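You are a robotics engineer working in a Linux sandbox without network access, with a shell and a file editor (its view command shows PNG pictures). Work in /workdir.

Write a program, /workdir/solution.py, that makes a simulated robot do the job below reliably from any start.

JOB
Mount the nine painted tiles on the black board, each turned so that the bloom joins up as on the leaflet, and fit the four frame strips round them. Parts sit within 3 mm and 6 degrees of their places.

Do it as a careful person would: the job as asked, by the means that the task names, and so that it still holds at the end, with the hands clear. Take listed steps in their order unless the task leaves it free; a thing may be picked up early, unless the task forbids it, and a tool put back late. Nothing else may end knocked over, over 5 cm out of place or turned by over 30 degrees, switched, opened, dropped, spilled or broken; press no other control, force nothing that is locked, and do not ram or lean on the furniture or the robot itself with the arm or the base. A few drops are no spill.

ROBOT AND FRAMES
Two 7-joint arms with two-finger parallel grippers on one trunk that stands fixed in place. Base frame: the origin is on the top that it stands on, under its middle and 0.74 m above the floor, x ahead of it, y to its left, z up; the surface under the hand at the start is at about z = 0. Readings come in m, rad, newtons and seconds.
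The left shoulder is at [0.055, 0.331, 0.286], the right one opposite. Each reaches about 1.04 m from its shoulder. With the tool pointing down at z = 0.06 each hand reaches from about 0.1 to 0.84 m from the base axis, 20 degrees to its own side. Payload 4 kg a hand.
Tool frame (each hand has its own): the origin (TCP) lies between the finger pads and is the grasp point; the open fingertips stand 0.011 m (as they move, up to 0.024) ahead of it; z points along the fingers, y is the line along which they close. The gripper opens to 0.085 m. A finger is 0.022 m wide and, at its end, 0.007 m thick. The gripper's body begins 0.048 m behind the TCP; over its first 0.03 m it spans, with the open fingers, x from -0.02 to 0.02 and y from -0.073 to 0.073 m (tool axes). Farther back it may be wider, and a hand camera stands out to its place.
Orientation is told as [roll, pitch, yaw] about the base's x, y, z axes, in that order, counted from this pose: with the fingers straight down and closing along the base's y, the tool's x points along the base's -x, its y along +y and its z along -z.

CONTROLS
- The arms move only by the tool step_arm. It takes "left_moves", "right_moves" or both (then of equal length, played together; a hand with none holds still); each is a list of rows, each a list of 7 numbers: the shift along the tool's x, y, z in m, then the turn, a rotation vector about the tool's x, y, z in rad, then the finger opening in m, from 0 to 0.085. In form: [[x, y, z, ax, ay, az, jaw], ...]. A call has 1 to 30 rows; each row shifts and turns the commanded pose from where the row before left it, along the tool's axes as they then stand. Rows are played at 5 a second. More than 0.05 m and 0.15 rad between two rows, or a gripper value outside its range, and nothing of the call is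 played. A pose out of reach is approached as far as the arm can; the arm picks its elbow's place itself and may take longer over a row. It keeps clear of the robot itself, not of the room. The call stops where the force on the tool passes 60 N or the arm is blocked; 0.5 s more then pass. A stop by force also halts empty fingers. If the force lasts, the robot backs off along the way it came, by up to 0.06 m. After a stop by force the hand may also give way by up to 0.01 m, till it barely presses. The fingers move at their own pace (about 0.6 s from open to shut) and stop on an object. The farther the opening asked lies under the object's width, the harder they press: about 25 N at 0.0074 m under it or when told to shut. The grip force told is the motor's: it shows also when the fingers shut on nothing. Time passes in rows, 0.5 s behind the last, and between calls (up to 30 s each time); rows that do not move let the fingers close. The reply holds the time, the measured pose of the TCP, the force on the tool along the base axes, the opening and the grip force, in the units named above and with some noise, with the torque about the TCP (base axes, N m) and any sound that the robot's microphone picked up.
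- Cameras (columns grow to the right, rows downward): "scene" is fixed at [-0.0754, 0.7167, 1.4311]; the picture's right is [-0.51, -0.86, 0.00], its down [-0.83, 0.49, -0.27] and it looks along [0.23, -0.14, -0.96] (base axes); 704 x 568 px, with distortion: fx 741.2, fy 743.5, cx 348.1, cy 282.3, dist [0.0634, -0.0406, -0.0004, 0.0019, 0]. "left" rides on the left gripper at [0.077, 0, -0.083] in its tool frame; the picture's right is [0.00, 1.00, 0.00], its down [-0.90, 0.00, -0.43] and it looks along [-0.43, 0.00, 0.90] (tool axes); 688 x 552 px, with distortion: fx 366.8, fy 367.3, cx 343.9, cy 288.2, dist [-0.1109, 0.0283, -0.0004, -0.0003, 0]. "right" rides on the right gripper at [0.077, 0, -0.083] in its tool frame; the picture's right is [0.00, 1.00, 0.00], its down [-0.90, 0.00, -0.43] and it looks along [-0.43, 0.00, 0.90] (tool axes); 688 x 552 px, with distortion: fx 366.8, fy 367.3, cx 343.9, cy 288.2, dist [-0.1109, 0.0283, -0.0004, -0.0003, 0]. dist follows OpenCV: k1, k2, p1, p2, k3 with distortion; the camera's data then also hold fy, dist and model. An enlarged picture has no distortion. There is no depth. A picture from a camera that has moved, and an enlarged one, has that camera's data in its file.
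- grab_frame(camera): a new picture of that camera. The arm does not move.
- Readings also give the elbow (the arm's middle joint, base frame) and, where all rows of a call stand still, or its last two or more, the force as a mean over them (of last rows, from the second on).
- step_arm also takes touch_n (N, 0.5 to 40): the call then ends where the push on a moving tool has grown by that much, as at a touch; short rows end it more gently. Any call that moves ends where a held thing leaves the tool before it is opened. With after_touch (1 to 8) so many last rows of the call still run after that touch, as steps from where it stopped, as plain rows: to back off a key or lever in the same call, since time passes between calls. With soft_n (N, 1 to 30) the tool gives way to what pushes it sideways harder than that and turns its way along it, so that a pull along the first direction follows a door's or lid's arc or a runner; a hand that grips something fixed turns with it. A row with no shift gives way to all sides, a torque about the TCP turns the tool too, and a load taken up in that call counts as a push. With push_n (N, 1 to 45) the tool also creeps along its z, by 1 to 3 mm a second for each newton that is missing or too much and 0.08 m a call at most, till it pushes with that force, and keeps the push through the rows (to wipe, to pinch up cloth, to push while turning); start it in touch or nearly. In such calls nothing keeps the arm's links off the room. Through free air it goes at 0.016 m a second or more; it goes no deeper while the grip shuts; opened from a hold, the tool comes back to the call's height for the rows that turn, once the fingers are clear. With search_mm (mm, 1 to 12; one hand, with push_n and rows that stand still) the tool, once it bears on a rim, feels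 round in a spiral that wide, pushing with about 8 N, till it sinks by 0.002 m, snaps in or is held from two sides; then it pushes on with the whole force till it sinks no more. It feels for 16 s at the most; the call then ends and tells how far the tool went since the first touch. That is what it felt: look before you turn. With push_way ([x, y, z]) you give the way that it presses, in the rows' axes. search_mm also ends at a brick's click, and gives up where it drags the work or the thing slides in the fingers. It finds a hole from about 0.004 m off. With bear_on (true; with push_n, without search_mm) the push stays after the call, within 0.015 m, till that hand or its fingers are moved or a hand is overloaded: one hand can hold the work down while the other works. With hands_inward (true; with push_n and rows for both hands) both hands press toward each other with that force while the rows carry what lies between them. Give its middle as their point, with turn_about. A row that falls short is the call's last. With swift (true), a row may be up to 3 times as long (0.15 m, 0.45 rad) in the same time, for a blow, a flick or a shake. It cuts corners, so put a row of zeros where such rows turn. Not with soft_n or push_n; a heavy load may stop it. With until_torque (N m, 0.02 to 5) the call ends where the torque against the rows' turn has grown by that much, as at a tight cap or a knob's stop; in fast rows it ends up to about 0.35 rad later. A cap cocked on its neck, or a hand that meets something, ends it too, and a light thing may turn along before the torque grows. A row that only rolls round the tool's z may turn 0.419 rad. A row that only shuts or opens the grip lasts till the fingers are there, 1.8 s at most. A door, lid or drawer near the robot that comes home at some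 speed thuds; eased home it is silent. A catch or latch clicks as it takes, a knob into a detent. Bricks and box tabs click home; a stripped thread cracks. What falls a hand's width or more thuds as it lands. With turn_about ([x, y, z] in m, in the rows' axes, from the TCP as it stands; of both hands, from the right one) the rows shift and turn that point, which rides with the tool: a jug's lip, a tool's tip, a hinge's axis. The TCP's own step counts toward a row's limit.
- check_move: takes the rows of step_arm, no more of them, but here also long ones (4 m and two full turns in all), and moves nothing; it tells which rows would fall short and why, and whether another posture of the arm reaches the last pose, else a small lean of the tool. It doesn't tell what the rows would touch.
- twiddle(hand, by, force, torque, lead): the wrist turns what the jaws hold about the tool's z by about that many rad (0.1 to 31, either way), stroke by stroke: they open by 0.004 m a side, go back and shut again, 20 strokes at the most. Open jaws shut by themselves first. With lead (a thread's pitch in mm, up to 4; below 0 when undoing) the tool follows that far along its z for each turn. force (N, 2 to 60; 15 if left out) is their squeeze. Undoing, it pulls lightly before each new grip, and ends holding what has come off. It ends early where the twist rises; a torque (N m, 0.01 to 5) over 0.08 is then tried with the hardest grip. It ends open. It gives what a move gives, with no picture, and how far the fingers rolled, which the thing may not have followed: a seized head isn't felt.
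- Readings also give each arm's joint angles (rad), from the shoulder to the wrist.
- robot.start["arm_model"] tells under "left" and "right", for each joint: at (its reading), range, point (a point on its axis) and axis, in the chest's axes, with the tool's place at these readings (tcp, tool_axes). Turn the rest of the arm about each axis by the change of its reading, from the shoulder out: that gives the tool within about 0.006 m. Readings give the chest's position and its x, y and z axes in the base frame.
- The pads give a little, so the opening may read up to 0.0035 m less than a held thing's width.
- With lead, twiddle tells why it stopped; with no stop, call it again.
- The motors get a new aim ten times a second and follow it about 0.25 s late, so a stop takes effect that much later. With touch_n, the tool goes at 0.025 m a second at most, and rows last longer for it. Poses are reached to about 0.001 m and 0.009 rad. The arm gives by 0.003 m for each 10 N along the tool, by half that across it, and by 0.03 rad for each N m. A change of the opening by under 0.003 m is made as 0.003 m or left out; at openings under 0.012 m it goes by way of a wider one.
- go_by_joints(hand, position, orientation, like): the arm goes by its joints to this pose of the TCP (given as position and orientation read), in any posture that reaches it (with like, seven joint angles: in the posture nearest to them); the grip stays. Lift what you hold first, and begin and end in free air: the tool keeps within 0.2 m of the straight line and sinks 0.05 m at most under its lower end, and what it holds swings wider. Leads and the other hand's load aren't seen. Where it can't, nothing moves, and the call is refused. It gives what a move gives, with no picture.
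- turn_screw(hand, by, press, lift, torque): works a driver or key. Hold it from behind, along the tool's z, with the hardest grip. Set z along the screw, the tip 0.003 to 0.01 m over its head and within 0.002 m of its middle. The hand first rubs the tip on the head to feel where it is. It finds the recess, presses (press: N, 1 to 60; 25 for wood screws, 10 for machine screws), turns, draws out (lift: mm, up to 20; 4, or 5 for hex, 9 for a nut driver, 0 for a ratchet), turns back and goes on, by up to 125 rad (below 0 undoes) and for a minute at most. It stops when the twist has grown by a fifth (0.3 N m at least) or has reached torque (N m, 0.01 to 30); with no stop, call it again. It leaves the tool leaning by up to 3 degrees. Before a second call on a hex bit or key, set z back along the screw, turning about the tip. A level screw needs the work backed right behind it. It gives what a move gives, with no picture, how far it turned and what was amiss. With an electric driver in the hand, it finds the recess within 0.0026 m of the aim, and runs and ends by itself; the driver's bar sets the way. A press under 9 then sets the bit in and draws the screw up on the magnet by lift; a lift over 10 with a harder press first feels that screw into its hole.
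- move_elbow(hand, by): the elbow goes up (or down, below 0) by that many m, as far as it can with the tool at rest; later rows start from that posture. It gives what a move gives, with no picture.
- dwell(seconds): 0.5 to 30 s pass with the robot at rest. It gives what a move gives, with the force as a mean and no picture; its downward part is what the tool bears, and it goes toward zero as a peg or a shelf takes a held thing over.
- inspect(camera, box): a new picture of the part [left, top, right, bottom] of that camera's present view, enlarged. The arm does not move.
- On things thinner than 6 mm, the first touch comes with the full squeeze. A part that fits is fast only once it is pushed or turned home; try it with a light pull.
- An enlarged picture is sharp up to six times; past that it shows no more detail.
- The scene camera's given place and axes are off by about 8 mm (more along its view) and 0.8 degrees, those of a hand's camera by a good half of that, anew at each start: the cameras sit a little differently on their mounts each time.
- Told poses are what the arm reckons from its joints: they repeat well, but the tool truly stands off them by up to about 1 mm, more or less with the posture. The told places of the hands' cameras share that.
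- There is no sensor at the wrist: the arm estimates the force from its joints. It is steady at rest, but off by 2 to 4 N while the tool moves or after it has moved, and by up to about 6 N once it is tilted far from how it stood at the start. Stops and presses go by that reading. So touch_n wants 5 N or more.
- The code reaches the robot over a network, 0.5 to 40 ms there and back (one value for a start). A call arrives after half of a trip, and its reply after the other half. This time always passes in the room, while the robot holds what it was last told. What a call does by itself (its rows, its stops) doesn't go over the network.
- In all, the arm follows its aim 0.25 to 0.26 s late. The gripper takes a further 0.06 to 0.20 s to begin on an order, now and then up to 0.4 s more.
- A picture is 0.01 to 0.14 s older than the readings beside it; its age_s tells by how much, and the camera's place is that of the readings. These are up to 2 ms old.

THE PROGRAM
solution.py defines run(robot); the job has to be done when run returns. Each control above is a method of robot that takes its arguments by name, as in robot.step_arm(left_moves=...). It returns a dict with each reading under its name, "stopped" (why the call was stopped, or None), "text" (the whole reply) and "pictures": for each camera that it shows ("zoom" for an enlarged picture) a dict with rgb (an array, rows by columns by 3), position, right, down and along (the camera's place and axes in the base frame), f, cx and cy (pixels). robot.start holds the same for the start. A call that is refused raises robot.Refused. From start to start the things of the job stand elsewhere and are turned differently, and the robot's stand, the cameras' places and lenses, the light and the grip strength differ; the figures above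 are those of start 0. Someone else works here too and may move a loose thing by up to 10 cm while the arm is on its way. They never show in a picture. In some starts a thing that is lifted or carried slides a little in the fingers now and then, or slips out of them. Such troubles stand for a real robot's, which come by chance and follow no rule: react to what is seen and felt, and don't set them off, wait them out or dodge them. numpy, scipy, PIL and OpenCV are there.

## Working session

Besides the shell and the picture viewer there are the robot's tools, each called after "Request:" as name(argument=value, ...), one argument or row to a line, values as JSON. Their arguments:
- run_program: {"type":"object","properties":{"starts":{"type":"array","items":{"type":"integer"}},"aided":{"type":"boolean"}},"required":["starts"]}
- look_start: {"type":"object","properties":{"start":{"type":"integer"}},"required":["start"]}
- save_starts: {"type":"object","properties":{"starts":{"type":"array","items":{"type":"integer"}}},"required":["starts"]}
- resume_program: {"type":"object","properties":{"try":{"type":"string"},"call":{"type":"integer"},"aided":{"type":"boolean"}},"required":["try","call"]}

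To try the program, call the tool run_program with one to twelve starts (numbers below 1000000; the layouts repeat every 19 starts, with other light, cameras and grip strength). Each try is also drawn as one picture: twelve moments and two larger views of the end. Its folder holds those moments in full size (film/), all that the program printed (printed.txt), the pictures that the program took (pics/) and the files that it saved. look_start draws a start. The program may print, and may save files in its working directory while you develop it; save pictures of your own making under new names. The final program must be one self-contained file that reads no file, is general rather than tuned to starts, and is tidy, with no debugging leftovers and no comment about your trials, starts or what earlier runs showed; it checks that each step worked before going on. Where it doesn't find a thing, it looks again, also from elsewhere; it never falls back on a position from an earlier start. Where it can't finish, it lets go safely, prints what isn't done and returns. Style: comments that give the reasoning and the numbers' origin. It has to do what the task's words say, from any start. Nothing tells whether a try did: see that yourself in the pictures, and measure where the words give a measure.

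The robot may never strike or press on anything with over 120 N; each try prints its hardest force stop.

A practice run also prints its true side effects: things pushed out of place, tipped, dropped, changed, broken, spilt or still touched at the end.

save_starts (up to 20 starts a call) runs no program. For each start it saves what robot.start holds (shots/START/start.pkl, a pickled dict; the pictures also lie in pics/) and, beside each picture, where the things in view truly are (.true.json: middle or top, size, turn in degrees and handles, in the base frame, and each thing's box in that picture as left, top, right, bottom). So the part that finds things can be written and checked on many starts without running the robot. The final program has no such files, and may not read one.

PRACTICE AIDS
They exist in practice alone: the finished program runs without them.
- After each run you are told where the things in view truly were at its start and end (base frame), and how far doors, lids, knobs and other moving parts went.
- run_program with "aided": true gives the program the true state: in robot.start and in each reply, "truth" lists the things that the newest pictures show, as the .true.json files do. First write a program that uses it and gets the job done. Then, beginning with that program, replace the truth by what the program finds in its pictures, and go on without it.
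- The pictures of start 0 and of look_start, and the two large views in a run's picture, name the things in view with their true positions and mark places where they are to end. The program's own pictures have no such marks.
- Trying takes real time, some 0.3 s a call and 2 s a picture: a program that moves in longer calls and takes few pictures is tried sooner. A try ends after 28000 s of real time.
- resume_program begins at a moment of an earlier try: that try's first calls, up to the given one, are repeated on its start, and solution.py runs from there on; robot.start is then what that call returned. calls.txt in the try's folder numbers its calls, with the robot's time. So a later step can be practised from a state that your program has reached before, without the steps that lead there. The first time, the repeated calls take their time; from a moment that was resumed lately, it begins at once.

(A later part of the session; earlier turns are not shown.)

```bash
cd /workdir && cat src/b_vision.py
```

```text
# ---------------------------------------------------------------- pictures

def blur(image, sigma):
    return cv2.GaussianBlur(image, (0, 0), sigma)


def camera_pose(picture):
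    pose = np.eye(4)
    pose[:3, :3] = Rotation.from_matrix(np.c_[picture["right"], picture["down"], picture["along"]]).as_matrix()
    pose[:3, 3] = picture["position"]
    return pose


class View:
    """A hand camera's picture, free of distortion, with the pose that it was taken from."""

    def __init__(self, picture, arm):
        self.arm, self.told, self.f = arm, camera_pose(picture), picture["f"]
        self.zoom = self.f / arm.lens["f"]
        self.centre = np.array([picture["cx"], picture["cy"]]) - 0.5  # told from a pixel's corner
        rgb = picture["rgb"]
        self.free = np.ones(rgb.shape[:2], np.uint8)
        if "dist" in picture:
            lens = np.array([[self.f, 0, self.centre[0]], [0, picture["fy"], self.centre[1]], [0, 0, 1]])
            border = 40  # straightening a barrel lens pushes the picture's rim outward
            self.centre = self.centre + border
            plain = np.array([[self.f, 0, self.centre[0]], [0, self.f, self.centre[1]], [0, 0, 1]])
            size = (rgb.shape[1] + 2 * border, rgb.shape[0] + 2 * border)
            maps = cv2.initUndistortRectifyMap(lens, np.asarray(picture["dist"]), None, plain, size, cv2.CV_32FC1)
            rgb = cv2.remap(rgb, *maps, cv2.INTER_CUBIC, borderMode=cv2.BORDER_REPLICATE)
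            self.free = cv2.remap(self.free, *maps, cv2.INTER_NEAREST)
        self.rgb = rgb
        margin = 0.001 if arm.calibrated else 0.005  # the told mount is some 5 mm off
        for low, high in finger_boxes(arm.opening):
            box = corners(np.subtract(low, margin), np.add(high, margin))
            self.free = self.without(apply(self.tool, box))

    @property
    def pose(self):
        return self.told @ self.arm.correction

    @property
    def tool(self):
        """The tool's pose at the moment of the picture, finer than the readings give it."""
        return self.told @ inverse(self.arm.mount)

    def pixels(self, in_camera):
        return in_camera[..., :2] / np.maximum(in_camera[..., 2:], 0.005) * self.f + self.centre

    def project(self, points):
        return self.pixels(apply(inverse(self.pose), points))

    def at_height(self, pixels, z):
        """Where the rays through some pixels come down to the height(s) z."""
        pose = self.pose
        rays = np.c_[(np.asarray(pixels, float) - self.centre) / self.f, np.ones(len(pixels))] @ pose[:3, :3].T
        return pose[:3, 3] + rays * ((z - pose[2, 3]) / np.minimum(rays[:, 2], -0.01))[:, None]

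    def without(self, *solids):
        """The mask of usable pixels, less those that some solids cover."""
        free = self.free.copy()
        for solid in solids:
            hull = cv2.convexHull(np.clip(self.project(solid), -2e4, 2e4).astype(np.int32))
            cv2.fillConvexPoly(free, hull, 0)
        return free

    def shows(self, points):
        """The share of some points that lie in the usable picture."""
        return sample(self.free, self.project(points)[None], nearest=True).mean()

    def channel(self, name):
        """A grey picture in which one kind of thing is high and its surroundings are low."""
        red, green, blue = cv2.split(blur(self.rgb.astype(np.float32), 0.7))
        most, least = np.maximum(np.maximum(red, green), blue), np.minimum(np.minimum(red, green), blue)
        if name == "dark":
            return -most / max(np.median(most[self.free > 0]), 60.0)
        if name == "colour":
            return (most - least) / (most + 20)
        if name in ("no blue", "no green"):  # oak print and black lack blue, purple and black lack green
            return -(blue if name == "no blue" else green) / 150
        # Warmth, as a ratio, holds in shade. Oak has about 0.4; the cap keeps paint from outdoing it.
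        warm = np.clip((red - blue) / (red + blue + 20), -0.05, 0.42) / 0.4
        if name == "oak":  # green lies 0.6 of the way from blue to red, unlike in red or yellow paint
            return warm * np.exp(-((green - blue) / np.maximum(red - blue, 5) - 0.6) ** 2 / 0.06)
        return warm


def sample(image, pixels, nearest=False):
    pixels = np.clip(pixels, -1e4, 1e4).astype(np.float32)
    return cv2.remap(image, pixels[..., 0], pixels[..., 1], cv2.INTER_NEAREST if nearest else cv2.INTER_LINEAR)


def plane_grid(half, spacing):
    """x and y of a square grid round the origin; x grows with the columns, y with the rows."""
    steps = np.arange(-round(half / spacing), round(half / spacing) + 1) * spacing
    return np.meshgrid(steps, steps)


def scan(view, image, z, shape, half, yaws, spacing, count):
    """The best few (score, pose) of a flat shape at height z anywhere in a picture.

    shape(x, y) gives two masks: where the image should be high and where it should be low.
    The score is the difference of the two means, taken in a map of the table from above.
    """
    middle = view.at_height([view.centre - (0, 0.2 * view.f)], z)[0]
    x, y = plane_grid(min(0.5, 1.3 * np.linalg.norm(middle - view.pose[:3, 3])), spacing)
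    x, y = x + middle[0], y + middle[1]
    pixels = view.project(np.stack([x, y, np.full_like(x, z)], -1))
    seen = sample(view.free, pixels, nearest=True) > 0
    if not seen.any():
        return []
    top = sample(image, pixels)
    top = np.where(seen, top - np.median(top[seen]), 0).astype(np.float32)  # unseen counts as table
    u, v = plane_grid(half, spacing)
    best, best_yaw = np.full(top.shape, -np.inf), np.zeros(top.shape)
    for yaw in yaws:
        high, low = shape(u * np.cos(yaw) + v * np.sin(yaw), v * np.cos(yaw) - u * np.sin(yaw))
        score = cv2.filter2D(top, -1, (high / high.sum() - low / low.sum()).astype(np.float32),
                             borderType=cv2.BORDER_CONSTANT)
        best_yaw[score > best] = yaw
        best = np.maximum(best, score)
    found = []
    for _ in range(count):
        at = np.unravel_index(best.argmax(), best.shape)
        found.append((best[at], rigid(x[at], y[at], 0, best_yaw[at])))
        high, _ = shape(*apply(inverse(found[-1][1]), np.stack([x, y, 0 * x], -1))[..., :2].transpose(2, 0, 1))
        hull = cv2.convexHull(cv2.findNonZero(high.astype(np.uint8)))
        best[cv2.dilate(cv2.fillConvexPoly(np.zeros(top.shape, np.uint8), hull, 1), np.ones((5, 5))) > 0] = -np.inf
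    return found


# ---------------------------------------------------------------- fitting outlines

def gauss_newton(residual, x, spread, noise, steps, scale=np.inf):
    """Least squares with a prior x = 0 +- spread; a spread of 0 fixes that number.

    Residuals well beyond `scale` are outliers and lose their weight.
    """
    free = np.flatnonzero(spread)
    x, prior = x.copy(), 1 / np.asarray(spread, float)[free] ** 2
    for _ in range(steps):
        r = residual(x)
        slopes = np.array([(residual(x + 1e-4 * np.eye(len(x))[i]) - r) / 1e-4 for i in free])
        weighted = slopes / (1 + (r / scale) ** 2) / noise ** 2
        x[free] -= np.linalg.solve(weighted @ slopes.T + np.diag(prior), weighted @ r + prior * x[free])
    return x


def outline_edges(view, image, free, solid, to_camera, reach):
    """Looks across a convex solid's outline for the place where the image falls off.

    Returns points on the solid's edges, their outward normals in the picture, the pixels found
    and which of them are real edges. Stretches that are hidden or out of view are left out.
    """
    pixels = view.pixels(apply(to_camera, solid))
    hull = cv2.convexHull(np.clip(pixels, -1e4, 1e4).astype(np.float32), returnPoints=False)[:, 0]
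    points, normals = [], []
    for i, j in zip(hull, np.roll(hull, -1)):
        along = pixels[j] - pixels[i]
        length = max(np.linalg.norm(along), 1e-6)
        count = int(np.clip(length / (5 * view.zoom), 1, 60))
        points.append(solid[i] + np.outer((np.arange(count) + 0.5) / count, solid[j] - solid[i]))
        normals.append(np.tile([along[1] / length, -along[0] / length], (count, 1)))
    points, normals = np.concatenate(points), np.concatenate(normals)
    step = 0.5 * max(1.0, view.zoom / 2)
    offsets = np.arange(-round(reach / step) - 3, round(reach / step) + 4) * step
    lines = view.pixels(apply(to_camera, points))[:, None] + offsets[:, None] * normals[:, None]
    seen = sample(free, lines, nearest=True).all(1)
    if not seen.any():
        return points[seen], normals[seen], normals[seen], seen[seen]
    points, normals, lines = points[seen], normals[seen], lines[seen]
    profile = sample(image, lines)
    fall, offsets = profile[:, :-4] - profile[:, 4:], offsets[3:-3]
    before, top, after = fall[:, :-2], fall[:, 1:-1], fall[:, 2:]
    peaks = (top > 0.06) & (top >= before) & (top >= after)  # grain stays under 0.06 in all channels
    best = np.arange(len(top)), (peaks * top * (1 - 0.4 * (offsets / reach) ** 2)).argmax(1)  # nearer ones count more
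    offset = offsets[best[1]] + step * 0.5 * (before - after)[best] / np.minimum((before - 2 * top + after)[best], -1e-6)
    return points, normals, lines[:, lines.shape[1] // 2] + offset[:, None] * normals, peaks[best]


def fit_outlines(views, groups, locate, spread, reaches, covers=()):
    """Moves a model till its outlines lie on the edges in some pictures.

    groups: (channel, solids). locate(view, x) is the model's pose in that camera for the unknowns
    x, whose prior is 0 +- spread. Each round looks for edges within the next of `reaches` (in m),
    but not where `covers` hide the model. Blur makes an outline seem a little wider or narrower,
    so each group's swelling is an unknown too.
    Returns x and, for each group, how many outline points are in view and how many of them fit.
    """
    size = len(spread)
    x, spread = np.zeros(size + len(groups)), np.r_[spread, [1.0] * len(groups)]
    images = [[view.channel(name) for name, _ in groups] for view in views]
    masks = [view.without(*covers) for view in views]
    for reach in reaches:
        edges = []
        for view, channels, free in zip(views, images, masks):
            to_camera = locate(view, x[:size])
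            for g, (_, solids) in enumerate(groups):
                depths = [max(apply(to_camera, solid.mean(0))[2], 0.08) for solid in solids]
                found = [outline_edges(view, channels[g], free, solid, to_camera, max(reach * view.f / depth, 3))
                         for solid, depth in zip(solids, depths)]
                edges.append((view, g, *map(np.concatenate, zip(*found))))
        group = np.concatenate([np.full(len(edge[2]), edge[1]) for edge in edges])
        real = np.concatenate([edge[5] for edge in edges])

        def misses(x):  # in pixels of the plain picture
            return np.concatenate([
                (((view.pixels(apply(locate(view, x[:size]), points)) - pixels) * normals).sum(1) + x[size + g])
                / view.zoom for view, g, points, normals, pixels, _ in edges])

        if real.sum() >= 10:
            # Neighbouring points share their errors: all together count as about 20 of 0.3 px.
            x = gauss_newton(lambda x: misses(x)[real], x, spread, 0.3 * np.sqrt(real.sum() / 20), 4,
                             scale=max(0.5, 300 * reach))
    fits = real & (abs(misses(x)) < 1.0)
    return x[:size], np.bincount(group, minlength=len(groups)), np.bincount(group[fits], minlength=len(groups))


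def fit_pose(view, groups, pose, spread, reaches, covers=()):
    """fit_outlines for one thing in one picture; the spread is along the thing's own axes."""
    to_camera = inverse(view.pose) @ pose
    x, seen, fits = fit_outlines([view], groups, lambda _, x: to_camera @ rigid(*x), spread, reaches, covers)
    return pose @ rigid(*x), seen, fits


FLAT = (0.02, 0.02, 0, 0.2, 0, 0)  # the spread of a thing that lies flat at a known height
FREE = (0.02, 0.02, 0.02, 0.2, 0.2, 0.2)
WIDE, NARROW = (0.008, 0.005, 0.003, 0.0015, 0.0015), (0.003, 0.0015, 0.0015)
BOARD_OUTLINES = [("dark", [SLAB]), ("warm", PEGS), ("warm", DOWELS)]
STRIP_OUTLINES = [("warm", [STRIP_BODY]), ("dark", HOLES)]


# ---------------------------------------------------------------- finding the things

def board_guesses(view):
    """Dark between the nine cells and along the rim; lighter on the cells, bare or tiled, and round it."""
    def shape(x, y):
        out = np.maximum(abs(x), abs(y))
        off_cell = np.maximum(abs(x - nearest_turn(0, x, PITCH)), abs(y - nearest_turn(0, y, PITCH)))
        cell = (off_cell < PEG / 2) & (out < 1.5 * PITCH)
        dark = (out < BOARD / 2) & ((off_cell > TILE[0] / 2) | (out > 1.5 * PITCH))
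        return dark, cell | ((out > BOARD / 2) & (out < BOARD / 2 + 0.008))
    return scan(view, view.channel("dark"), BOARD_TOP + 0.004, shape, 0.19, np.radians(np.arange(0, 90, 3)), 0.004, 2)


def strip_guesses(view):
    """A band of oak with something else on both sides and beyond its ends."""
    def shape(x, y):
        band = (abs(x) < 0.11) & (abs(y) < 0.009)
        beside = (abs(x) < 0.11) & (abs(abs(y) - 0.021) < 0.004)
        return band, beside | ((abs(abs(x) - 0.135) < 0.015) & (abs(y) < 0.009))
    return scan(view, view.channel("oak"), 0.75 * STRIP[2], shape, 0.152, np.radians(np.arange(0, 180, 3)), 0.004, 6)


def find_disc(view):
    """(quality, pose) of the clock face: a dark or coloured ring, not oak, with a round outline."""
    def shape(x, y):
        radius = np.hypot(x, y)
        return abs(radius - DISC_RADIUS + 0.012) < 0.011, abs(radius - DISC_RADIUS - 0.008) < 0.007
    image = view.channel("colour") - view.channel("oak").clip(0) + view.channel("dark")
    for _, guess in scan(view, image, DISC_TOP, shape, 0.11, [0.0], 0.004, 1):
        rim = [("no green", [circle(DISC_RADIUS, DISC_TOP, count=64)])]
        pose, seen, fits = fit_pose(view, rim, guess, (0.02, 0.02, 0.004, 0, 0, 0), WIDE)
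        if seen[0] >= 40 and fits[0] >= 0.75 * seen[0]:
            return fits[0], pose
    return 0, None


PANEL_CORNERS = np.array([(-1, -1, 0), (-1, 1, 0), (1, 1, 0), (1, -1, 0)]) * PANEL / 2
PANEL_ON_CARD = rigid(0, 0, PANEL_HEIGHT, roll=QUARTER - CARD_LEAN)


def find_panel(view):
    """The pose of the leaflet's view FROM ABOVE (x right, y up the card), or None.

    Of all four-cornered patches of ink only this one is a square of the right size when its
    corners are set at the heights that they have on the leaning card.
    """
    model = apply(PANEL_ON_CARD, PANEL_CORNERS)
    blue, best = view.rgb[..., 2], (0.004, None)
    for level in (60, 85, 110, 135):
        ink = cv2.morphologyEx((blue < level).astype(np.uint8), cv2.MORPH_OPEN, np.ones((2, 2)))
        for contour in cv2.findContours(ink, cv2.RETR_LIST, cv2.CHAIN_APPROX_SIMPLE)[0]:
            hull = cv2.convexHull(contour)
            area = cv2.contourArea(contour)
            if area < 900 or area < 0.9 * cv2.contourArea(hull):
                continue
            quad = cv2.approxPolyDP(hull, 0.03 * cv2.arcLength(hull, True), True)[:, 0]
            for shift in range(4 if len(quad) == 4 else 0):
                seen = view.at_height(np.roll(quad, shift, 0), model[:, 2])[:, :2] @ (1, 1j)
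                flat = model[:, :2] @ (1, 1j)
                yaw = np.angle(np.vdot(flat, seen - seen.mean()))
                miss = abs(seen - seen.mean() - flat * np.exp(1j * yaw)).max()
                pose = rigid(seen.mean().real, seen.mean().imag, 0, yaw) @ PANEL_ON_CARD
                if miss < best[0] and is_framed(view, pose):
                    best = (miss, pose)
    return best[1]


def is_framed(view, panel):
    """Whether a panel shows oak all round and colour in its nine cells."""
    scale = PANEL / BOARD
    frame = np.concatenate([apply(place, [(x, 0, 0) for x in (-0.04, 0, 0.04)]) for place in STRIP_PLACES])
    cells = np.array([(x + 0.01, y + 0.01, 0) for x, y in CELLS])
    warm, colour = (sample(view.channel(name), view.project(apply(panel, points * (scale, scale, 0)))[None])
                    for name, points in (("warm", frame), ("colour", cells)))
    return np.mean(warm > 0.5) > 0.8 and np.median(colour) > 0.4


# ---------------------------------------------------------------- the tiles' paintings

SAMPLES = 48  # a painting is compared on 48 x 48 points ...
PAINTED = 0.048  # ... over its inner 48 mm, as the leaflet draws lines along the tiles' edges


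def cut_out(view, rgb, top, side=PAINTED):
    """The picture of a square in the xy plane of the pose `top`, and which points of it are seen."""
    quad = view.project(apply(top, np.array([(-1, -1, 0), (1, -1, 0), (1, 1, 0), (-1, 1, 0)]) * side / 2))
    size = 2 * SAMPLES
    warp = cv2.getPerspectiveTransform(np.float32([(0, 0), (size, 0), (size, size), (0, size)]) - 0.5, np.float32(quad))
    fine = cv2.warpPerspective(rgb, warp, (size, size), flags=cv2.INTER_LINEAR | cv2.WARP_INVERSE_MAP)
    return cv2.resize(fine, (SAMPLES, SAMPLES), interpolation=cv2.INTER_AREA)


def pattern(patch, sigma):
    """A patch's lines at one scale, evened out in contrast. The glaze's sheen is white, so grey is taken out."""
    colour = patch - patch.mean(2, keepdims=True)
    lines = blur(colour, sigma) - blur(colour, 3 * sigma)
    return lines / np.sqrt(blur((lines ** 2).mean(2), 4 * sigma) + 9.0)[..., None]  # 3 levels are grain


def unit(rows):
    rows = rows - rows.mean(-1, keepdims=True)
    return rows / (np.linalg.norm(rows, axis=-1, keepdims=True) + 1e-6)


TILE_TOP = rigid(z=TILE[2] / 2)


def fit_painting(view, painting, pose, spread, sigmas=(3.0, 1.5, 0.8)):
    """Moves a tile till its painting matches the picture, from coarse to fine: (pose, correlation)."""
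    rgb, x = view.rgb.astype(np.float32), np.zeros(6)
    for sigma in sigmas:
        wanted = unit(pattern(painting, sigma).ravel())

        def misses(x):
            return unit(pattern(cut_out(view, rgb, pose @ TILE_TOP @ rigid(*x)), sigma).ravel()) - wanted

        x = gauss_newton(misses, x, spread, 0.05, 5)
    return pose @ TILE_TOP @ rigid(*x) @ inverse(TILE_TOP), 1 - (misses(x) ** 2).sum() / 2


class Bloom:
    """The nine paintings, cut from an enlarged picture of the leaflet's view FROM ABOVE."""

    YAWS = np.radians(np.arange(0, 360, 10))
    SPACING = 0.0025

    def __init__(self, view, panel):
        scale, rgb = PANEL / BOARD, view.rgb.astype(np.float32)
        self.paintings = [cut_out(view, rgb, panel @ rigid(x * scale, y * scale), PAINTED * scale) for x, y in CELLS]
        # For a first guess, each painting's inner disc is kept coarsely, in every turn.
        x, y = plane_grid(PAINTED / 2, self.SPACING)
        self.disc = np.hypot(x, y) < PAINTED / 2
        turned = np.exp(-1j * self.YAWS)[:, None] * (x + 1j * y)[self.disc]
        pixels = (np.stack([turned.real, turned.imag], -1) / PAINTED * SAMPLES + (SAMPLES - 1) / 2).clip(0, SAMPLES - 1)
        self.discs = np.array([unit(sample(blur(p, 1.5), pixels).reshape(len(self.YAWS), -1)) for p in self.paintings])

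    def guesses(self, view):
        """(correlation, tile number, pose) for each patch of colour that is a tile's size."""
        def shape(x, y):
            return np.hypot(x, y) < 0.022, abs(np.hypot(x, y) - 0.045) < 0.008

        found, reach, rgb = [], 6, view.rgb.astype(np.float32)
        x, y = plane_grid(PAINTED / 2 + reach * self.SPACING, self.SPACING)
        for score, spot in scan(view, view.channel("colour"), TILE[2], shape, 0.056, [0.0], 0.004, 20):
            if score < 0.05:
                break
            smooth = blur(rgb, 0.001 * view.f / np.linalg.norm(spot[:3, 3] - view.pose[:3, 3]))
            top = sample(smooth, view.project(apply(spot, np.stack([x, y, np.full_like(x, TILE[2])], -1))))
            windows = np.lib.stride_tricks.sliding_window_view(top, self.disc.shape, (0, 1))
            match = unit(windows.transpose(0, 1, 3, 4, 2)[:, :, self.disc].reshape(*windows.shape[:2], -1))
            match = np.tensordot(self.discs, match, (2, 2))
            number = match.max((1, 2, 3)).argmax()
            for _ in range(2):  # the best turn, and the best that is well apart from it
                turn, row, column = np.unravel_index(match[number].argmax(), match[number].shape)
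                pose = spot @ rigid((column - reach) * self.SPACING, (row - reach) * self.SPACING, TILE[2] / 2, self.YAWS[turn])
                found.append((match[number, turn, row, column], number, pose))
                match[number, (turn + np.arange(-3, 4)) % len(self.YAWS)] = -1
        return sorted(found, key=lambda guess: -guess[0])
```

```bash
cd /workdir && cat src/c_arm.py src/d_world.py
```

```text
# ---------------------------------------------------------------- the arms

class Trouble(Exception):
    """A step did not work out; the hand has to let go and look again."""


def raised(pose, by):
    return rigid(z=by) @ pose


def subdivided(path, shift, turn):
    """The poses (six numbers) that follow a path's first one in steps of at most shift and turn."""
    steps = []
    for a, b in zip(path, path[1:]):
        count = int(np.ceil(max(np.linalg.norm((b - a)[:3]) / shift, abs(b - a)[3:].sum() / turn, 1e-6)))
        steps += [a + (b - a) * (k + 1) / count for k in range(count)]
    return steps


def tool_pose(six):
    return rigid(*six) @ DOWN


class Arm:
    """One arm with its hand and camera. Its paths are lists of six numbers, with the yaw unwound."""

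    UPPER, FORE, HAND, SHOULDER = 0.42, 0.314, 0.309, 0.286  # link lengths and height in arm_model

    def __init__(self, robot, name):
        self.robot, self.name, self.side = robot, name, 1 if name == "left" else -1
        self.base = np.array(robot.start["arm_model"][name]["point"][0][:2])
        self.jaw, self.correction, self.calibrated = OPEN, np.eye(4), False
        self.read(robot.start)
        self.lens = robot.start["pictures"][name]
        self.mount = inverse(self.tool) @ camera_pose(self.lens)

    def read(self, reply):
        self.joints, self.opening = reply[self.name + "_joint angles"], reply[self.name + "_opening"]
        self.at = np.r_[reply[self.name + "_position"], reply[self.name + "_orientation"][::-1]]
        # The last joint is at zero when the camera faces away from the arm's base.
        self.at[3] = nearest_turn(self.at[3], self.bearing(self.at) + np.pi - self.side * self.joints[6])
        self.tool = tool_pose(self.at)

    def look(self):
        return View(self.robot.grab_frame(camera=self.name)["pictures"][self.name], self)

    def wrist(self, tool):
        return apply(tool, (0, 0, -self.HAND)) - (*self.base, self.SHOULDER)

    def bearing(self, six):
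        x, y, _ = self.wrist(tool_pose(six))
        return np.arctan2(y, x)

    def six(self, tool, near=None):
        """A pose's numbers, with the yaw next to another pose's or else within the last joint's range."""
        six = numbers(tool @ DOWN)
        six[3] = nearest_turn(six[3], self.bearing(six) + np.pi if near is None else near[3])
        return six

    def reaches(self, tool):
        """Whether a pose suits the arm with its elbow up, well inside the joints' ranges.

        An upright upper arm is ruled out too: the first and third joint would drift to their ends.
        """
        wrist = self.wrist(tool)
        span, out = np.linalg.norm(wrist), np.hypot(*wrist[:2])
        if not 0.255 < span < 0.715:
            return False
        rise = np.arctan2(wrist[2], out) + np.arccos((self.UPPER ** 2 + span ** 2 - self.FORE ** 2) / (2 * self.UPPER * span))
        elbow = self.UPPER * np.r_[np.cos(rise) * wrist[:2] / out, np.sin(rise)]
        return rise < QUARTER - 0.1 and (wrist - elbow) @ tool[:3, 2] / self.FORE > np.cos(1.95)

    def outpost(self, bearing, radius, z, pitch):
        """A pose at a bearing toward the arm's own side, with the camera looking nearly outward."""
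        bearing = self.side * np.radians(bearing)
        x, y = self.base + radius * np.array([np.cos(bearing), np.sin(bearing)])
        return tool_pose((x, y, z, bearing + self.side * 0.35, pitch, 0))

    def viewpoint(self, point, distance, yaw, pitch):
        """The pose that shows a point in the middle of the picture's part above the fingers."""
        turned = tool_pose((0, 0, 0, yaw, pitch, 0))
        return rigid(*(point - apply(turned @ self.mount, (0, -0.15 * distance, distance)))) @ turned

    def ways(self, start, end, level):
        """Paths between two poses that keep above a level: straight, or swinging round the base."""
        first, last = start.copy(), end.copy()
        first[2], last[2] = max(start[2], level), max(end[2], level)
        yield [start, first, last, end]
        spokes = [complex(*(pose[:2] - self.base)) for pose in (first, last)]
        for radius in (None, 0.40, 0.33, 0.50):
            count = int(abs(np.angle(spokes[1]) - np.angle(spokes[0])) / 0.4) + 2
            swing = np.linspace(first, last, count)
            arc = (radius or np.linspace(*np.abs(spokes), count)) * np.exp(1j * np.linspace(*np.angle(spokes), count))
            swing[:, :2] = self.base + np.c_[arc.real, arc.imag]
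            yield [start, first, *swing, last, end]

    def rows(self, path, shift, turn):
        """The rows along a path. They start from the measured pose, so errors do not add up."""
        tools = [self.tool] + [tool_pose(six) for six in subdivided([self.at, *path], shift, turn)]
        steps = [inverse(a) @ b for a, b in zip(tools, tools[1:])]
        return [[*step[:3, 3].tolist(), *Rotation.from_matrix(step[:3, :3]).as_rotvec().tolist(), float(self.jaw)]
                for step in steps]

    def can_follow(self, path):
        """Asks the robot about a path, or about as much of it as check_move takes (30 rows, 4 m, two turns)."""
        rows = np.array([row for row in self.rows(path, 1.0, 1.5) if np.abs(row[:6]).max() > 1e-5][:30]).reshape(-1, 7)
        used = np.cumsum(np.linalg.norm(rows[:, :6].reshape(-1, 2, 3), axis=2), axis=0)
        rows = rows[(used < (3.9, 12.0)).all(1)].tolist()
        return not rows or "fall short" not in self.robot.check_move(**{self.name + "_moves": rows})["text"]

    def play(self, rows, **options):
        """Plays rows; tells why they were stopped, if they were."""
        for first in range(0, len(rows), 30):
            reply = self.robot.step_arm(**{self.name + "_moves": rows[first:first + 30]}, **options)
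            self.read(reply)
            if reply["stopped"]:
                return reply["stopped"]
        return None

    def follow(self, path, shift=0.03):
        """Moves through free air, and rests for a row so that a picture taken next is sharp."""
        stopped = self.play(self.rows(path, shift, 0.13) + [[0] * 6 + [float(self.jaw)]])
        distance, angle = apart(self.tool, tool_pose(path[-1]))
        if stopped or distance > 0.008 or angle > 0.05:
            raise Trouble(f"the {self.name} arm did not arrive: {stopped or 'it fell short'}")

    def settle(self, tool, points, within):
        """Goes to a pose nearby, till some points of the tool's frame are right as seen from above.

        The joints stick and slip by about 0.5 mm and 8 mrad, so a correction may take several goes.
        """
        for _ in range(15):
            self.follow([self.six(tool, self.at)], 0.012)
            if np.linalg.norm((apply(self.tool, points) - apply(tool, points))[:, :2], axis=1).max() < within:
                break

    def lower_to(self, z):
        """Creeps straight down, and tells if it stopped at a touch; 8 N is twice the force reading's drift."""
        return self.play(self.rows([np.r_[self.at[:2], z, self.at[3:]]], 0.005, 1), touch_n=8)

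    def rise(self, by):
        self.follow([self.at + (0, 0, by, 0, 0, 0)], 0.012)

    def holds(self, width):
        """The jaws stand at a part's width although told to go on; the pads give by up to 3.5 mm."""
        return self.jaw < width and abs(self.opening - width) < 0.004

    def set_jaw(self, opening):
        self.jaw = opening
        self.play([[0] * 6 + [float(opening)]] * 2)
# ---------------------------------------------------------------- what is known of the table

TILE_FACE = lattice((-0.022, -0.022, TILE[2] / 2), (0.022, 0.022, TILE[2] / 2), 0.008)
HALF_TURN = rigid(yaw=np.pi)


@dataclass(eq=False)
class Part:
    name: str
    size: np.ndarray
    body: np.ndarray
    places: list  # where on the board it may go
    painting: np.ndarray = None  # tiles alone have one
    pose: np.ndarray = None  # None while it is not known
    place: int = None  # which of its places it has been seen seated in

    @property
    def is_tile(self):
        return self.painting is not None

    @property
    def width(self):
        return self.size[1]

    def measure(self, view, pose, spread, covers=()):
        """(quality, pose) from a picture, starting at a guess; quality 0 if the part is not there."""
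        if self.is_tile:
            if view.shows(apply(pose, TILE_FACE)) < 0.9:
                return 0, pose
            pose, match = fit_painting(view, self.painting, pose, spread)
            return match * (match > 0.7), pose
        pose, seen, fits = fit_pose(view, STRIP_OUTLINES, pose, spread, WIDE, covers)
        return fits.sum() * (fits[0] >= max(40, 0.6 * seen[0])), pose

    def locate(self, view, guess, covers=(), levels=()):
        """As measure(), for a part at rest: flat on the table or one of some levels, unless it clearly is not."""
        quality, pose = self.measure(view, guess, FREE, covers)
        doubt = 0.025 * np.linalg.norm(view.pose[:3, 3] - pose[:3, 3])  # size gives distance this well
        z = min(np.r_[0, levels] + self.size[2] / 2, key=lambda z: abs(z - pose[2, 3]))
        if abs(pose[2, 3] - z) < doubt and pose[2, 2] > np.cos(0.12):
            x, y, _ = view.at_height(view.project(pose[None, :3, 3]), z)[0]
            quality, pose = self.measure(view, rigid(x, y, z, numbers(pose)[3]), FLAT, covers)
        if not self.is_tile:  # only the mitres tell a strip's long side from its short one
            turned = self.measure(view, pose @ HALF_TURN, FLAT, covers)
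            if turned[0] > quality + 2:
                return turned
        return quality, pose


def blocked(a, b):
    """Whether two parts would run well into each other, so that they cannot both be right."""
    inside = apply(inverse(a[1]) @ b[1], lattice(-0.3 * b[0], 0.3 * b[0], 0.005))
    return (abs(inside[:, :2]) < a[0][:2] / 2).all(1).any() and abs(a[1][2, 3] - b[1][2, 3]) < 0.012


class Obstacles:
    """Things in the way, as balls: rows of x, y, z and radius."""

    FAR = 0.02  # wider gaps than this need not be told apart

    def __init__(self, clouds):
        self.balls = np.concatenate([np.c_[points, np.full(len(points), radius)] for points, radius in clouds])

    def gap(self, pose, boxes):
        low, high = np.transpose(boxes, (1, 0, 2))
        local, radii = (self.balls[:, :3] - pose[:3, 3]) @ pose[:3, :3], self.balls[:, 3:]
        near = ((local > low.min(0) - radii - self.FAR) & (local < high.max(0) + radii + self.FAR)).all(1)
        out = np.maximum(low - local[near, None], local[near, None] - high)
        gaps = np.linalg.norm(out.clip(0), axis=2) + out.max(2).clip(None, 0) - radii[near]
        return gaps.min(initial=self.FAR)

    def room(self, tool, opening, held=None):
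        """How far the hand is from everything, the table included. held: (size, pose in the tool's frame)."""
        fingers = finger_boxes(opening)
        low, high = np.transpose(fingers + WRIST_BOXES, (1, 0, 2))
        lowest = tool[2, 3] + np.minimum(low * tool[2, :3], high * tool[2, :3]).sum(1).min()
        room = min(lowest, self.gap(tool, fingers), self.gap(tool, WRIST_BOXES) - 0.003)  # the wrist is known less well
        return room if held is None else min(room, self.gap(tool @ held[1], [(-held[0] / 2, held[0] / 2)]))


class World:
    def __init__(self, arms):
        self.posts = [(*arm.base, 0.055) for arm in arms] + [(0, 0, 0.06)]  # the arms' columns and the mast
        self.board = self.panel = self.disc = self.bloom = self.table = None
        self.parts = []

    def learn(self, bloom):
        self.bloom = bloom
        self.parts = [Part(f"the tile for row {k // 3 + 1}, column {k % 3 + 1}", TILE, TILE_BODY, [TILE_PLACES[k]], painting)
                      for k, painting in enumerate(bloom.paintings)]
        self.parts += [Part(f"frame strip {k + 1}", STRIP, STRIP_BODY, STRIP_PLACES) for k in range(4)]

    def others(self, part=None):
        return [other for other in self.parts if other is not part and other.pose is not None]

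    def free_places(self, part):
        taken = [other.place for other in self.others(part) if other.places is part.places]
        return [k for k in range(len(part.places)) if k not in taken]

    def covers(self, part=None):
        """The solids that may hide something in a picture, but for one part."""
        solids = [apply(other.pose, other.body) for other in self.others(part)]
        return solids + ([] if self.disc is None else [apply(self.disc, circle(DISC_RADIUS + 0.002, DISC_BOTTOM, DISC_TOP))])

    def obstacles(self, part=None):
        clouds = [(lattice((x, y, 0), (x, y, 0.32), 0.02), radius) for x, y, radius in self.posts]
        clouds += [(apply(other.pose, lattice(-other.size / 2, other.size / 2, 0.005)), 0) for other in self.others(part)]
        card = lattice((-CARD_WIDTH / 2, -0.07, 0), (CARD_WIDTH / 2, CARD_LENGTH - 0.06, 0), 0.015)
        if self.panel is not None:
            clouds.append((apply(self.panel, card - (PANEL_RIGHT, 0, 0)), 0.012))
        if self.board is not None:
            clouds += [(apply(self.board, lattice(solid.min(0), solid.max(0), 0.006)), 0) for solid in [SLAB] + PEGS]
            clouds += [(apply(self.board, solid), 0) for solid in DOWELS]
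        if self.disc is not None:
            face = np.concatenate([circle(r, 0.048, count=int(1000 * r) + 1) for r in np.arange(0, DISC_RADIUS, 0.0058)])
            rest = lattice((-REST / 2, -REST / 2, 0), (REST / 2, REST / 2, DISC_BOTTOM), 0.008)
            beyond = rigid(0.22, -0.225, yaw=-QUARTER) @ PANEL_ON_CARD  # that kit's leaflet stands behind it
            spot = rigid(*self.disc[:2, 3])
            clouds += [(apply(spot, face), 0.006), (apply(spot, rest), 0.005), (apply(spot @ beyond, card), 0.012)]
        return Obstacles(clouds)

    def set_board(self, pose):
        self.board = pose
        for part in self.parts:
            if part.place is not None:
                part.pose = pose @ part.places[part.place]

    def board_outlines(self):
        """The board's outlines that are still bare; inside a full frame, the frame's instead."""
        mounted = [(part.size, inverse(part.places[part.place])) for part in self.parts if part.place is not None]
        pegs, dowels = ([solid for solid in solids
                         if not any((abs(apply(into, solid.mean(0))) < size / 2).all() for size, into in mounted)]
                        for solids in (PEGS, DOWELS))
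        groups = [("dark", [SLAB]), ("warm", pegs), ("warm", dowels)]
        return [group for group in groups if group[1]] if dowels else [("warm", [square(BOARD, BOARD_TOP, DOWEL_TOP)])]

    def measure_board(self, view, reaches=NARROW):
        """Brings the board up to date; False if the picture shows that it is not there."""
        outlines = self.board_outlines()
        pose, seen, fits = fit_pose(view, outlines, self.board, (0.003, 0.003, 0, 0.02, 0, 0), reaches,
                                    self.covers() if len(outlines) > 1 else ())
        if fits.sum() >= max(20, 0.55 * seen.sum()):
            self.set_board(pose)
            return True
        return seen.sum() < 30

    def find_board(self, views):
        """Looks for the board anywhere, and keeps the turn that it had, or that of the leaflet."""
        found = []
        for view in views:
            for score, guess in board_guesses(view):
                if score > 0.2:
                    pose, seen, fits = fit_pose(view, BOARD_OUTLINES, guess, FLAT, WIDE)
                    if fits[0] >= max(40, 0.5 * seen[0]):
                        found.append((score, pose))
        if not found:
            return False
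        x, y, _, yaw, _, _ = numbers(max(found, key=lambda entry: entry[0])[1])
        before = self.panel if self.board is None else self.board
        self.set_board(rigid(x, y, 0, nearest_turn(yaw, numbers(before)[3], QUARTER)))
        return True

    def find_parts(self, views, wanted):
        """Looks for some parts anywhere in some pictures; the best fits claim their spots first."""
        found = []
        for part in wanted:
            part.pose = part.place = None
        tiles, strips = [part for part in wanted if part.is_tile], [part for part in wanted if not part.is_tile]
        for view in views:
            for likeness, number, guess in self.bloom.guesses(view) if tiles else []:
                if likeness > 0.4 and self.parts[number] in tiles:
                    found.append((*self.parts[number].locate(view, guess), [self.parts[number]]))
            for score, guess in strip_guesses(view) if strips else []:
                if score > 0.2:
                    found.append((*strips[0].locate(view, guess, self.covers()), strips))
        for quality, pose, parts in sorted(found, key=lambda entry: -entry[0]):
            part = next((part for part in parts if part.pose is None), None)
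            if quality and part and not any(blocked((part.size, pose), (other.size, other.pose)) for other in self.others()):
                part.pose = pose

    def on_board(self, pose):
        return abs(apply(inverse(self.board), pose[:3, 3])[:2]).max() < BOARD / 2

    def track(self, view, part):
        """Measures a loose part again where it was; False if it is not seen there."""
        quality, pose = part.locate(view, part.pose, self.covers(part), [BOARD_TOP] if self.on_board(part.pose) else [])
        if quality:
            part.pose = pose
        return bool(quality)

    def check_seat(self, part):
        """Notes the place that a part is seated in, if any: within four fifths of the job's limits."""
        part.place = None
        for k in self.free_places(part):
            x, y, z, yaw, pitch, roll = numbers(inverse(self.board @ part.places[k]) @ part.pose)
            if np.hypot(x, y) < 0.0024 and abs(z) < 0.003 and abs(yaw) < 0.084 and np.hypot(pitch, roll) < 0.09:
                part.place = k
        return part.place is not None
```

```bash
cd /workdir && cat src/e_plan.py
```

```text
# ---------------------------------------------------------------- planning a move

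LOOK = 0.07  # the last look before a grasp is taken from this much higher
CARRY = 0.047  # a carried part's underside: clear of the dowels, and a short fall if it slips
RELEASE = 0.006  # the jaws open by this much to let go


@dataclass
class Move:
    part: Part
    arm: Arm
    grasp: np.ndarray  # the tool's pose in the part's frame
    opening: float
    place: int  # on the board, or None for a spot on the table
    goal: np.ndarray
    approach: list = None
    lift: list = None  # poses of the part
    origin: np.ndarray = None  # where the part lay when the jaws closed


def grasps(part):
    """(cost, grasp) by rising cost. Best is a deep grasp at the middle with the tool upright."""
    found = []
    for turn, pitch, along, depth in itertools.product(
            range(4) if part.is_tile else (0, 2), (0, 0.25, -0.25, 0.5, 0.7, 0.9),
            (0, 0.012, -0.012) if part.is_tile else (0, 0.02, -0.02, 0.04, -0.04, 0.07, -0.07), (0.011, 0.005)):
        # Under a tilt, a pad's corner reaches deeper than its middle.
        tips = rigid(along, 0, part.size[2] / 2 - depth * (1 - 0.5 * abs(np.sin(pitch))), 0, pitch)
        grasp = rigid(yaw=turn * QUARTER) @ tips @ DOWN @ rigid(z=-fingertip(part.width))
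        found.append((5 * abs(pitch) + 0.5 * (pitch < 0) + 6 * abs(along) / part.size[0] + 2 * (depth < 0.01), grasp))
    return sorted(found, key=lambda entry: entry[0])


def centred(grasp):
    """A grasp as it is once the closing pads have squared the part up and pushed it to their middle."""
    along_pads = np.round(grasp[:3, 1])
    tool = np.eye(4)
    tool[:3, :3] = Rotation.from_rotvec(np.cross(grasp[:3, 1], along_pads)).as_matrix() @ grasp[:3, :3]
    tool[:3, 3] = grasp[:3, 3] * (1 - abs(along_pads))
    return tool


def early_release(obstacles, part, tool):
    """How far above its seat a part has to be let go for the fingers to clear its neighbours, or None.

    By then it is well on its peg (9.5 mm high) or its dowels (22 mm), and slides down the rest.
    """
    heights = np.arange(0, 0.0051 if part.is_tile else 0.0101, 0.001)
    return next((z for z in heights if obstacles.room(raised(tool, z), part.width + RELEASE) >= 0.001), None)


def hover(part, goal):
    """Where a part is held while it and the board are measured. A strip leaves its dowels in view."""
    pose = raised(goal, CARRY + part.size[2] / 2 - goal[2, 3])
    return pose if part.is_tile else pose @ rigid(0, -0.03, 0.01)


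def find_way(arm, obstacles, start, end, opening, level, held=None):
    """A path from six numbers to a pose that stays in reach and clear of everything, or None."""
    margin = min(0.010, *(obstacles.room(tool, opening, held) - 0.001 for tool in (tool_pose(start), end)))
    near = apart(tool_pose(start), end)[0] < 0.03 and abs(arm.six(end, start)[3] - start[3]) < 0.3
    for z in sorted({level, level + 0.03, max(level, 0.2), max(level, 0.33)}):
        for path in arm.ways(start, arm.six(end, start if near else None), z):
            tools = [tool_pose(six) for six in subdivided(path, 0.02, 0.15)]
            if all(map(arm.reaches, tools[2:])) and all(obstacles.room(tool, opening, held) >= margin for tool in tools):
                return path[1:]
    return None


def lift_off(obstacles, part, grasp):
    """A part's way up to carrying height: straight, or first sideways from under something."""
    held, up = (part.size, inverse(grasp)), max(CARRY + part.size[2] / 2 - part.pose[2, 3], 0.02)
    margin = min(0.003, obstacles.room(raised(part.pose, 0.006) @ grasp, part.width, held)) - 0.001
    for shift in [0] + [r * 1j ** (k / 2) for r in (0.02, 0.04, 0.07, 0.1) for k in range(8)]:
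        path = np.array([(0, 0, 0.006), (shift.real, shift.imag, 0.006), (shift.real, shift.imag, up)])
        tools = [rigid(*step) @ part.pose @ grasp for step in subdivided(path, 0.008, 1)]
        if all(obstacles.room(tool, part.width, held) >= margin for tool in tools):
            return [rigid(*step) @ part.pose for step in path]
    return None


def carry_way(arm, obstacles, part, grasp, start, end):
    """The path that carries a part to a pose no lower than carrying height, or None."""
    level = (end @ grasp)[2, 3] + CARRY + part.size[2] / 2 - end[2, 3]
    return find_way(arm, obstacles, start, end @ grasp, part.width, level, (part.size, inverse(grasp)))


def places_for(world, obstacles, part, arm, grasp):
    """(cost, place, goal) for each place on the board that a grasp allows."""
    for k in world.free_places(part):
        goal = world.board @ part.places[k]
        if arm.reaches(goal @ grasp) and arm.reaches(hover(part, goal) @ grasp):
            early = early_release(obstacles, part, goal @ grasp)
            if early is not None and obstacles.room(hover(part, goal) @ grasp, part.width) > 0.003:
                yield 100 * early + 0.5 * np.linalg.norm(goal[:3, 3] - part.pose[:3, 3]), k, goal


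def spots_for(world, obstacles, part, arm, grasp, mounters):
    """(cost, None, goal) for a few free spots on the table where a second grasp will be easy."""
    here, found = numbers(part.pose), 0
    for x, y in sorted(world.table, key=lambda spot: np.hypot(*(spot - here[:2]))):
        if np.hypot(x - here[0], y - here[1]) < 0.04 or not any(0.3 < np.hypot(*(m.base - (x, y))) < 0.6 for m in mounters):
            continue
        for turn in (0, 0.4, -0.4):
            goal = rigid(x, y, part.size[2] / 2, here[3] + turn)
            apron = part.size / 2 + ((0.02, 0.02, 0.05) if part.is_tile else (0, 0.012, 0.05))
            if (arm.reaches(goal @ grasp) and arm.reaches(raised(goal, LOOK) @ grasp)
                    and obstacles.gap(goal, [(-apron, apron)]) > 0.012
                    and obstacles.room(goal @ grasp, part.width + 2 * RELEASE) > 0.003):
                yield 3 * np.hypot(x - here[0], y - here[1]), None, goal
                found += 1
                break
        if found == 2:
            return


def moves(world, obstacles, part, arms, goals):
    """The moves whose two ends are in reach and clear, by rising cost; the first arm is preferred."""
    waiting = []
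    for cost, grasp in grasps(part) + [(np.inf, None)]:
        waiting.sort(key=lambda entry: entry[0])
        while waiting and waiting[0][0] <= cost:
            yield waiting.pop(0)[1]
        if grasp is None:
            return
        tool = part.pose @ grasp
        able = [arm for arm in arms if arm.reaches(tool) and arm.reaches(raised(tool, LOOK))]
        if not able:
            continue
        room, opening = max((min(side, *(obstacles.room(raised(tool, z), part.width + 2 * side) for z in (0, 0.02, 0.045, LOOK))),
                             part.width + 2 * side) for side in (0.009, 0.006, 0.004))
        for arm in able if room >= 0.0025 else []:
            for extra, place, goal in goals(arm, grasp):
                # Near the ends of the last joint's range the elbow has to swing out.
                strain = sum(abs(six[3] - arm.bearing(six) - np.pi) > 2.8 for six in map(arm.six, (tool, goal @ grasp)))
                waiting.append((cost + extra + 300 * max(0.006 - room, 0) + 0.4 * strain + (arm is not arms[0]),
                                Move(part, arm, grasp, opening, place, goal)))


def plan(world, part, arms, onto_board, turn_to):
    """The cheapest move of a part that the robot can follow all the way, or None.

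    turn_to(arm) gets the other arm out of the way, which has to come before asking the robot.
    """
    obstacles, all_things = world.obstacles(part), world.obstacles()
    places = [world.board @ part.places[k] for k in world.free_places(part)]
    mounters = [arm for arm in arms if any(np.hypot(*(place[:2, 3] - arm.base)) < 0.7 for place in places)]

    def goals(arm, grasp):
        if onto_board:
            return places_for(world, obstacles, part, arm, grasp)
        return spots_for(world, obstacles, part, arm, grasp, mounters)

    for move in itertools.islice(moves(world, obstacles, part, arms, goals), 25):
        arm, grasp = move.arm, move.grasp
        move.lift = lift_off(obstacles, part, grasp)
        move.approach = move.lift and find_way(arm, all_things, arm.at, raised(part.pose @ grasp, LOOK), move.opening, 0.12)
        if move.approach:
            path = [arm.six(pose @ grasp, move.approach[-1]) for pose in [part.pose] + move.lift]
            carry = carry_way(arm, obstacles, part, grasp, path[-1], hover(part, move.goal))
            if carry:
                turn_to(arm)
                if arm.can_follow(move.approach + path + carry + [arm.six(move.goal @ grasp, carry[-1])]):
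                    return move
    return None
```

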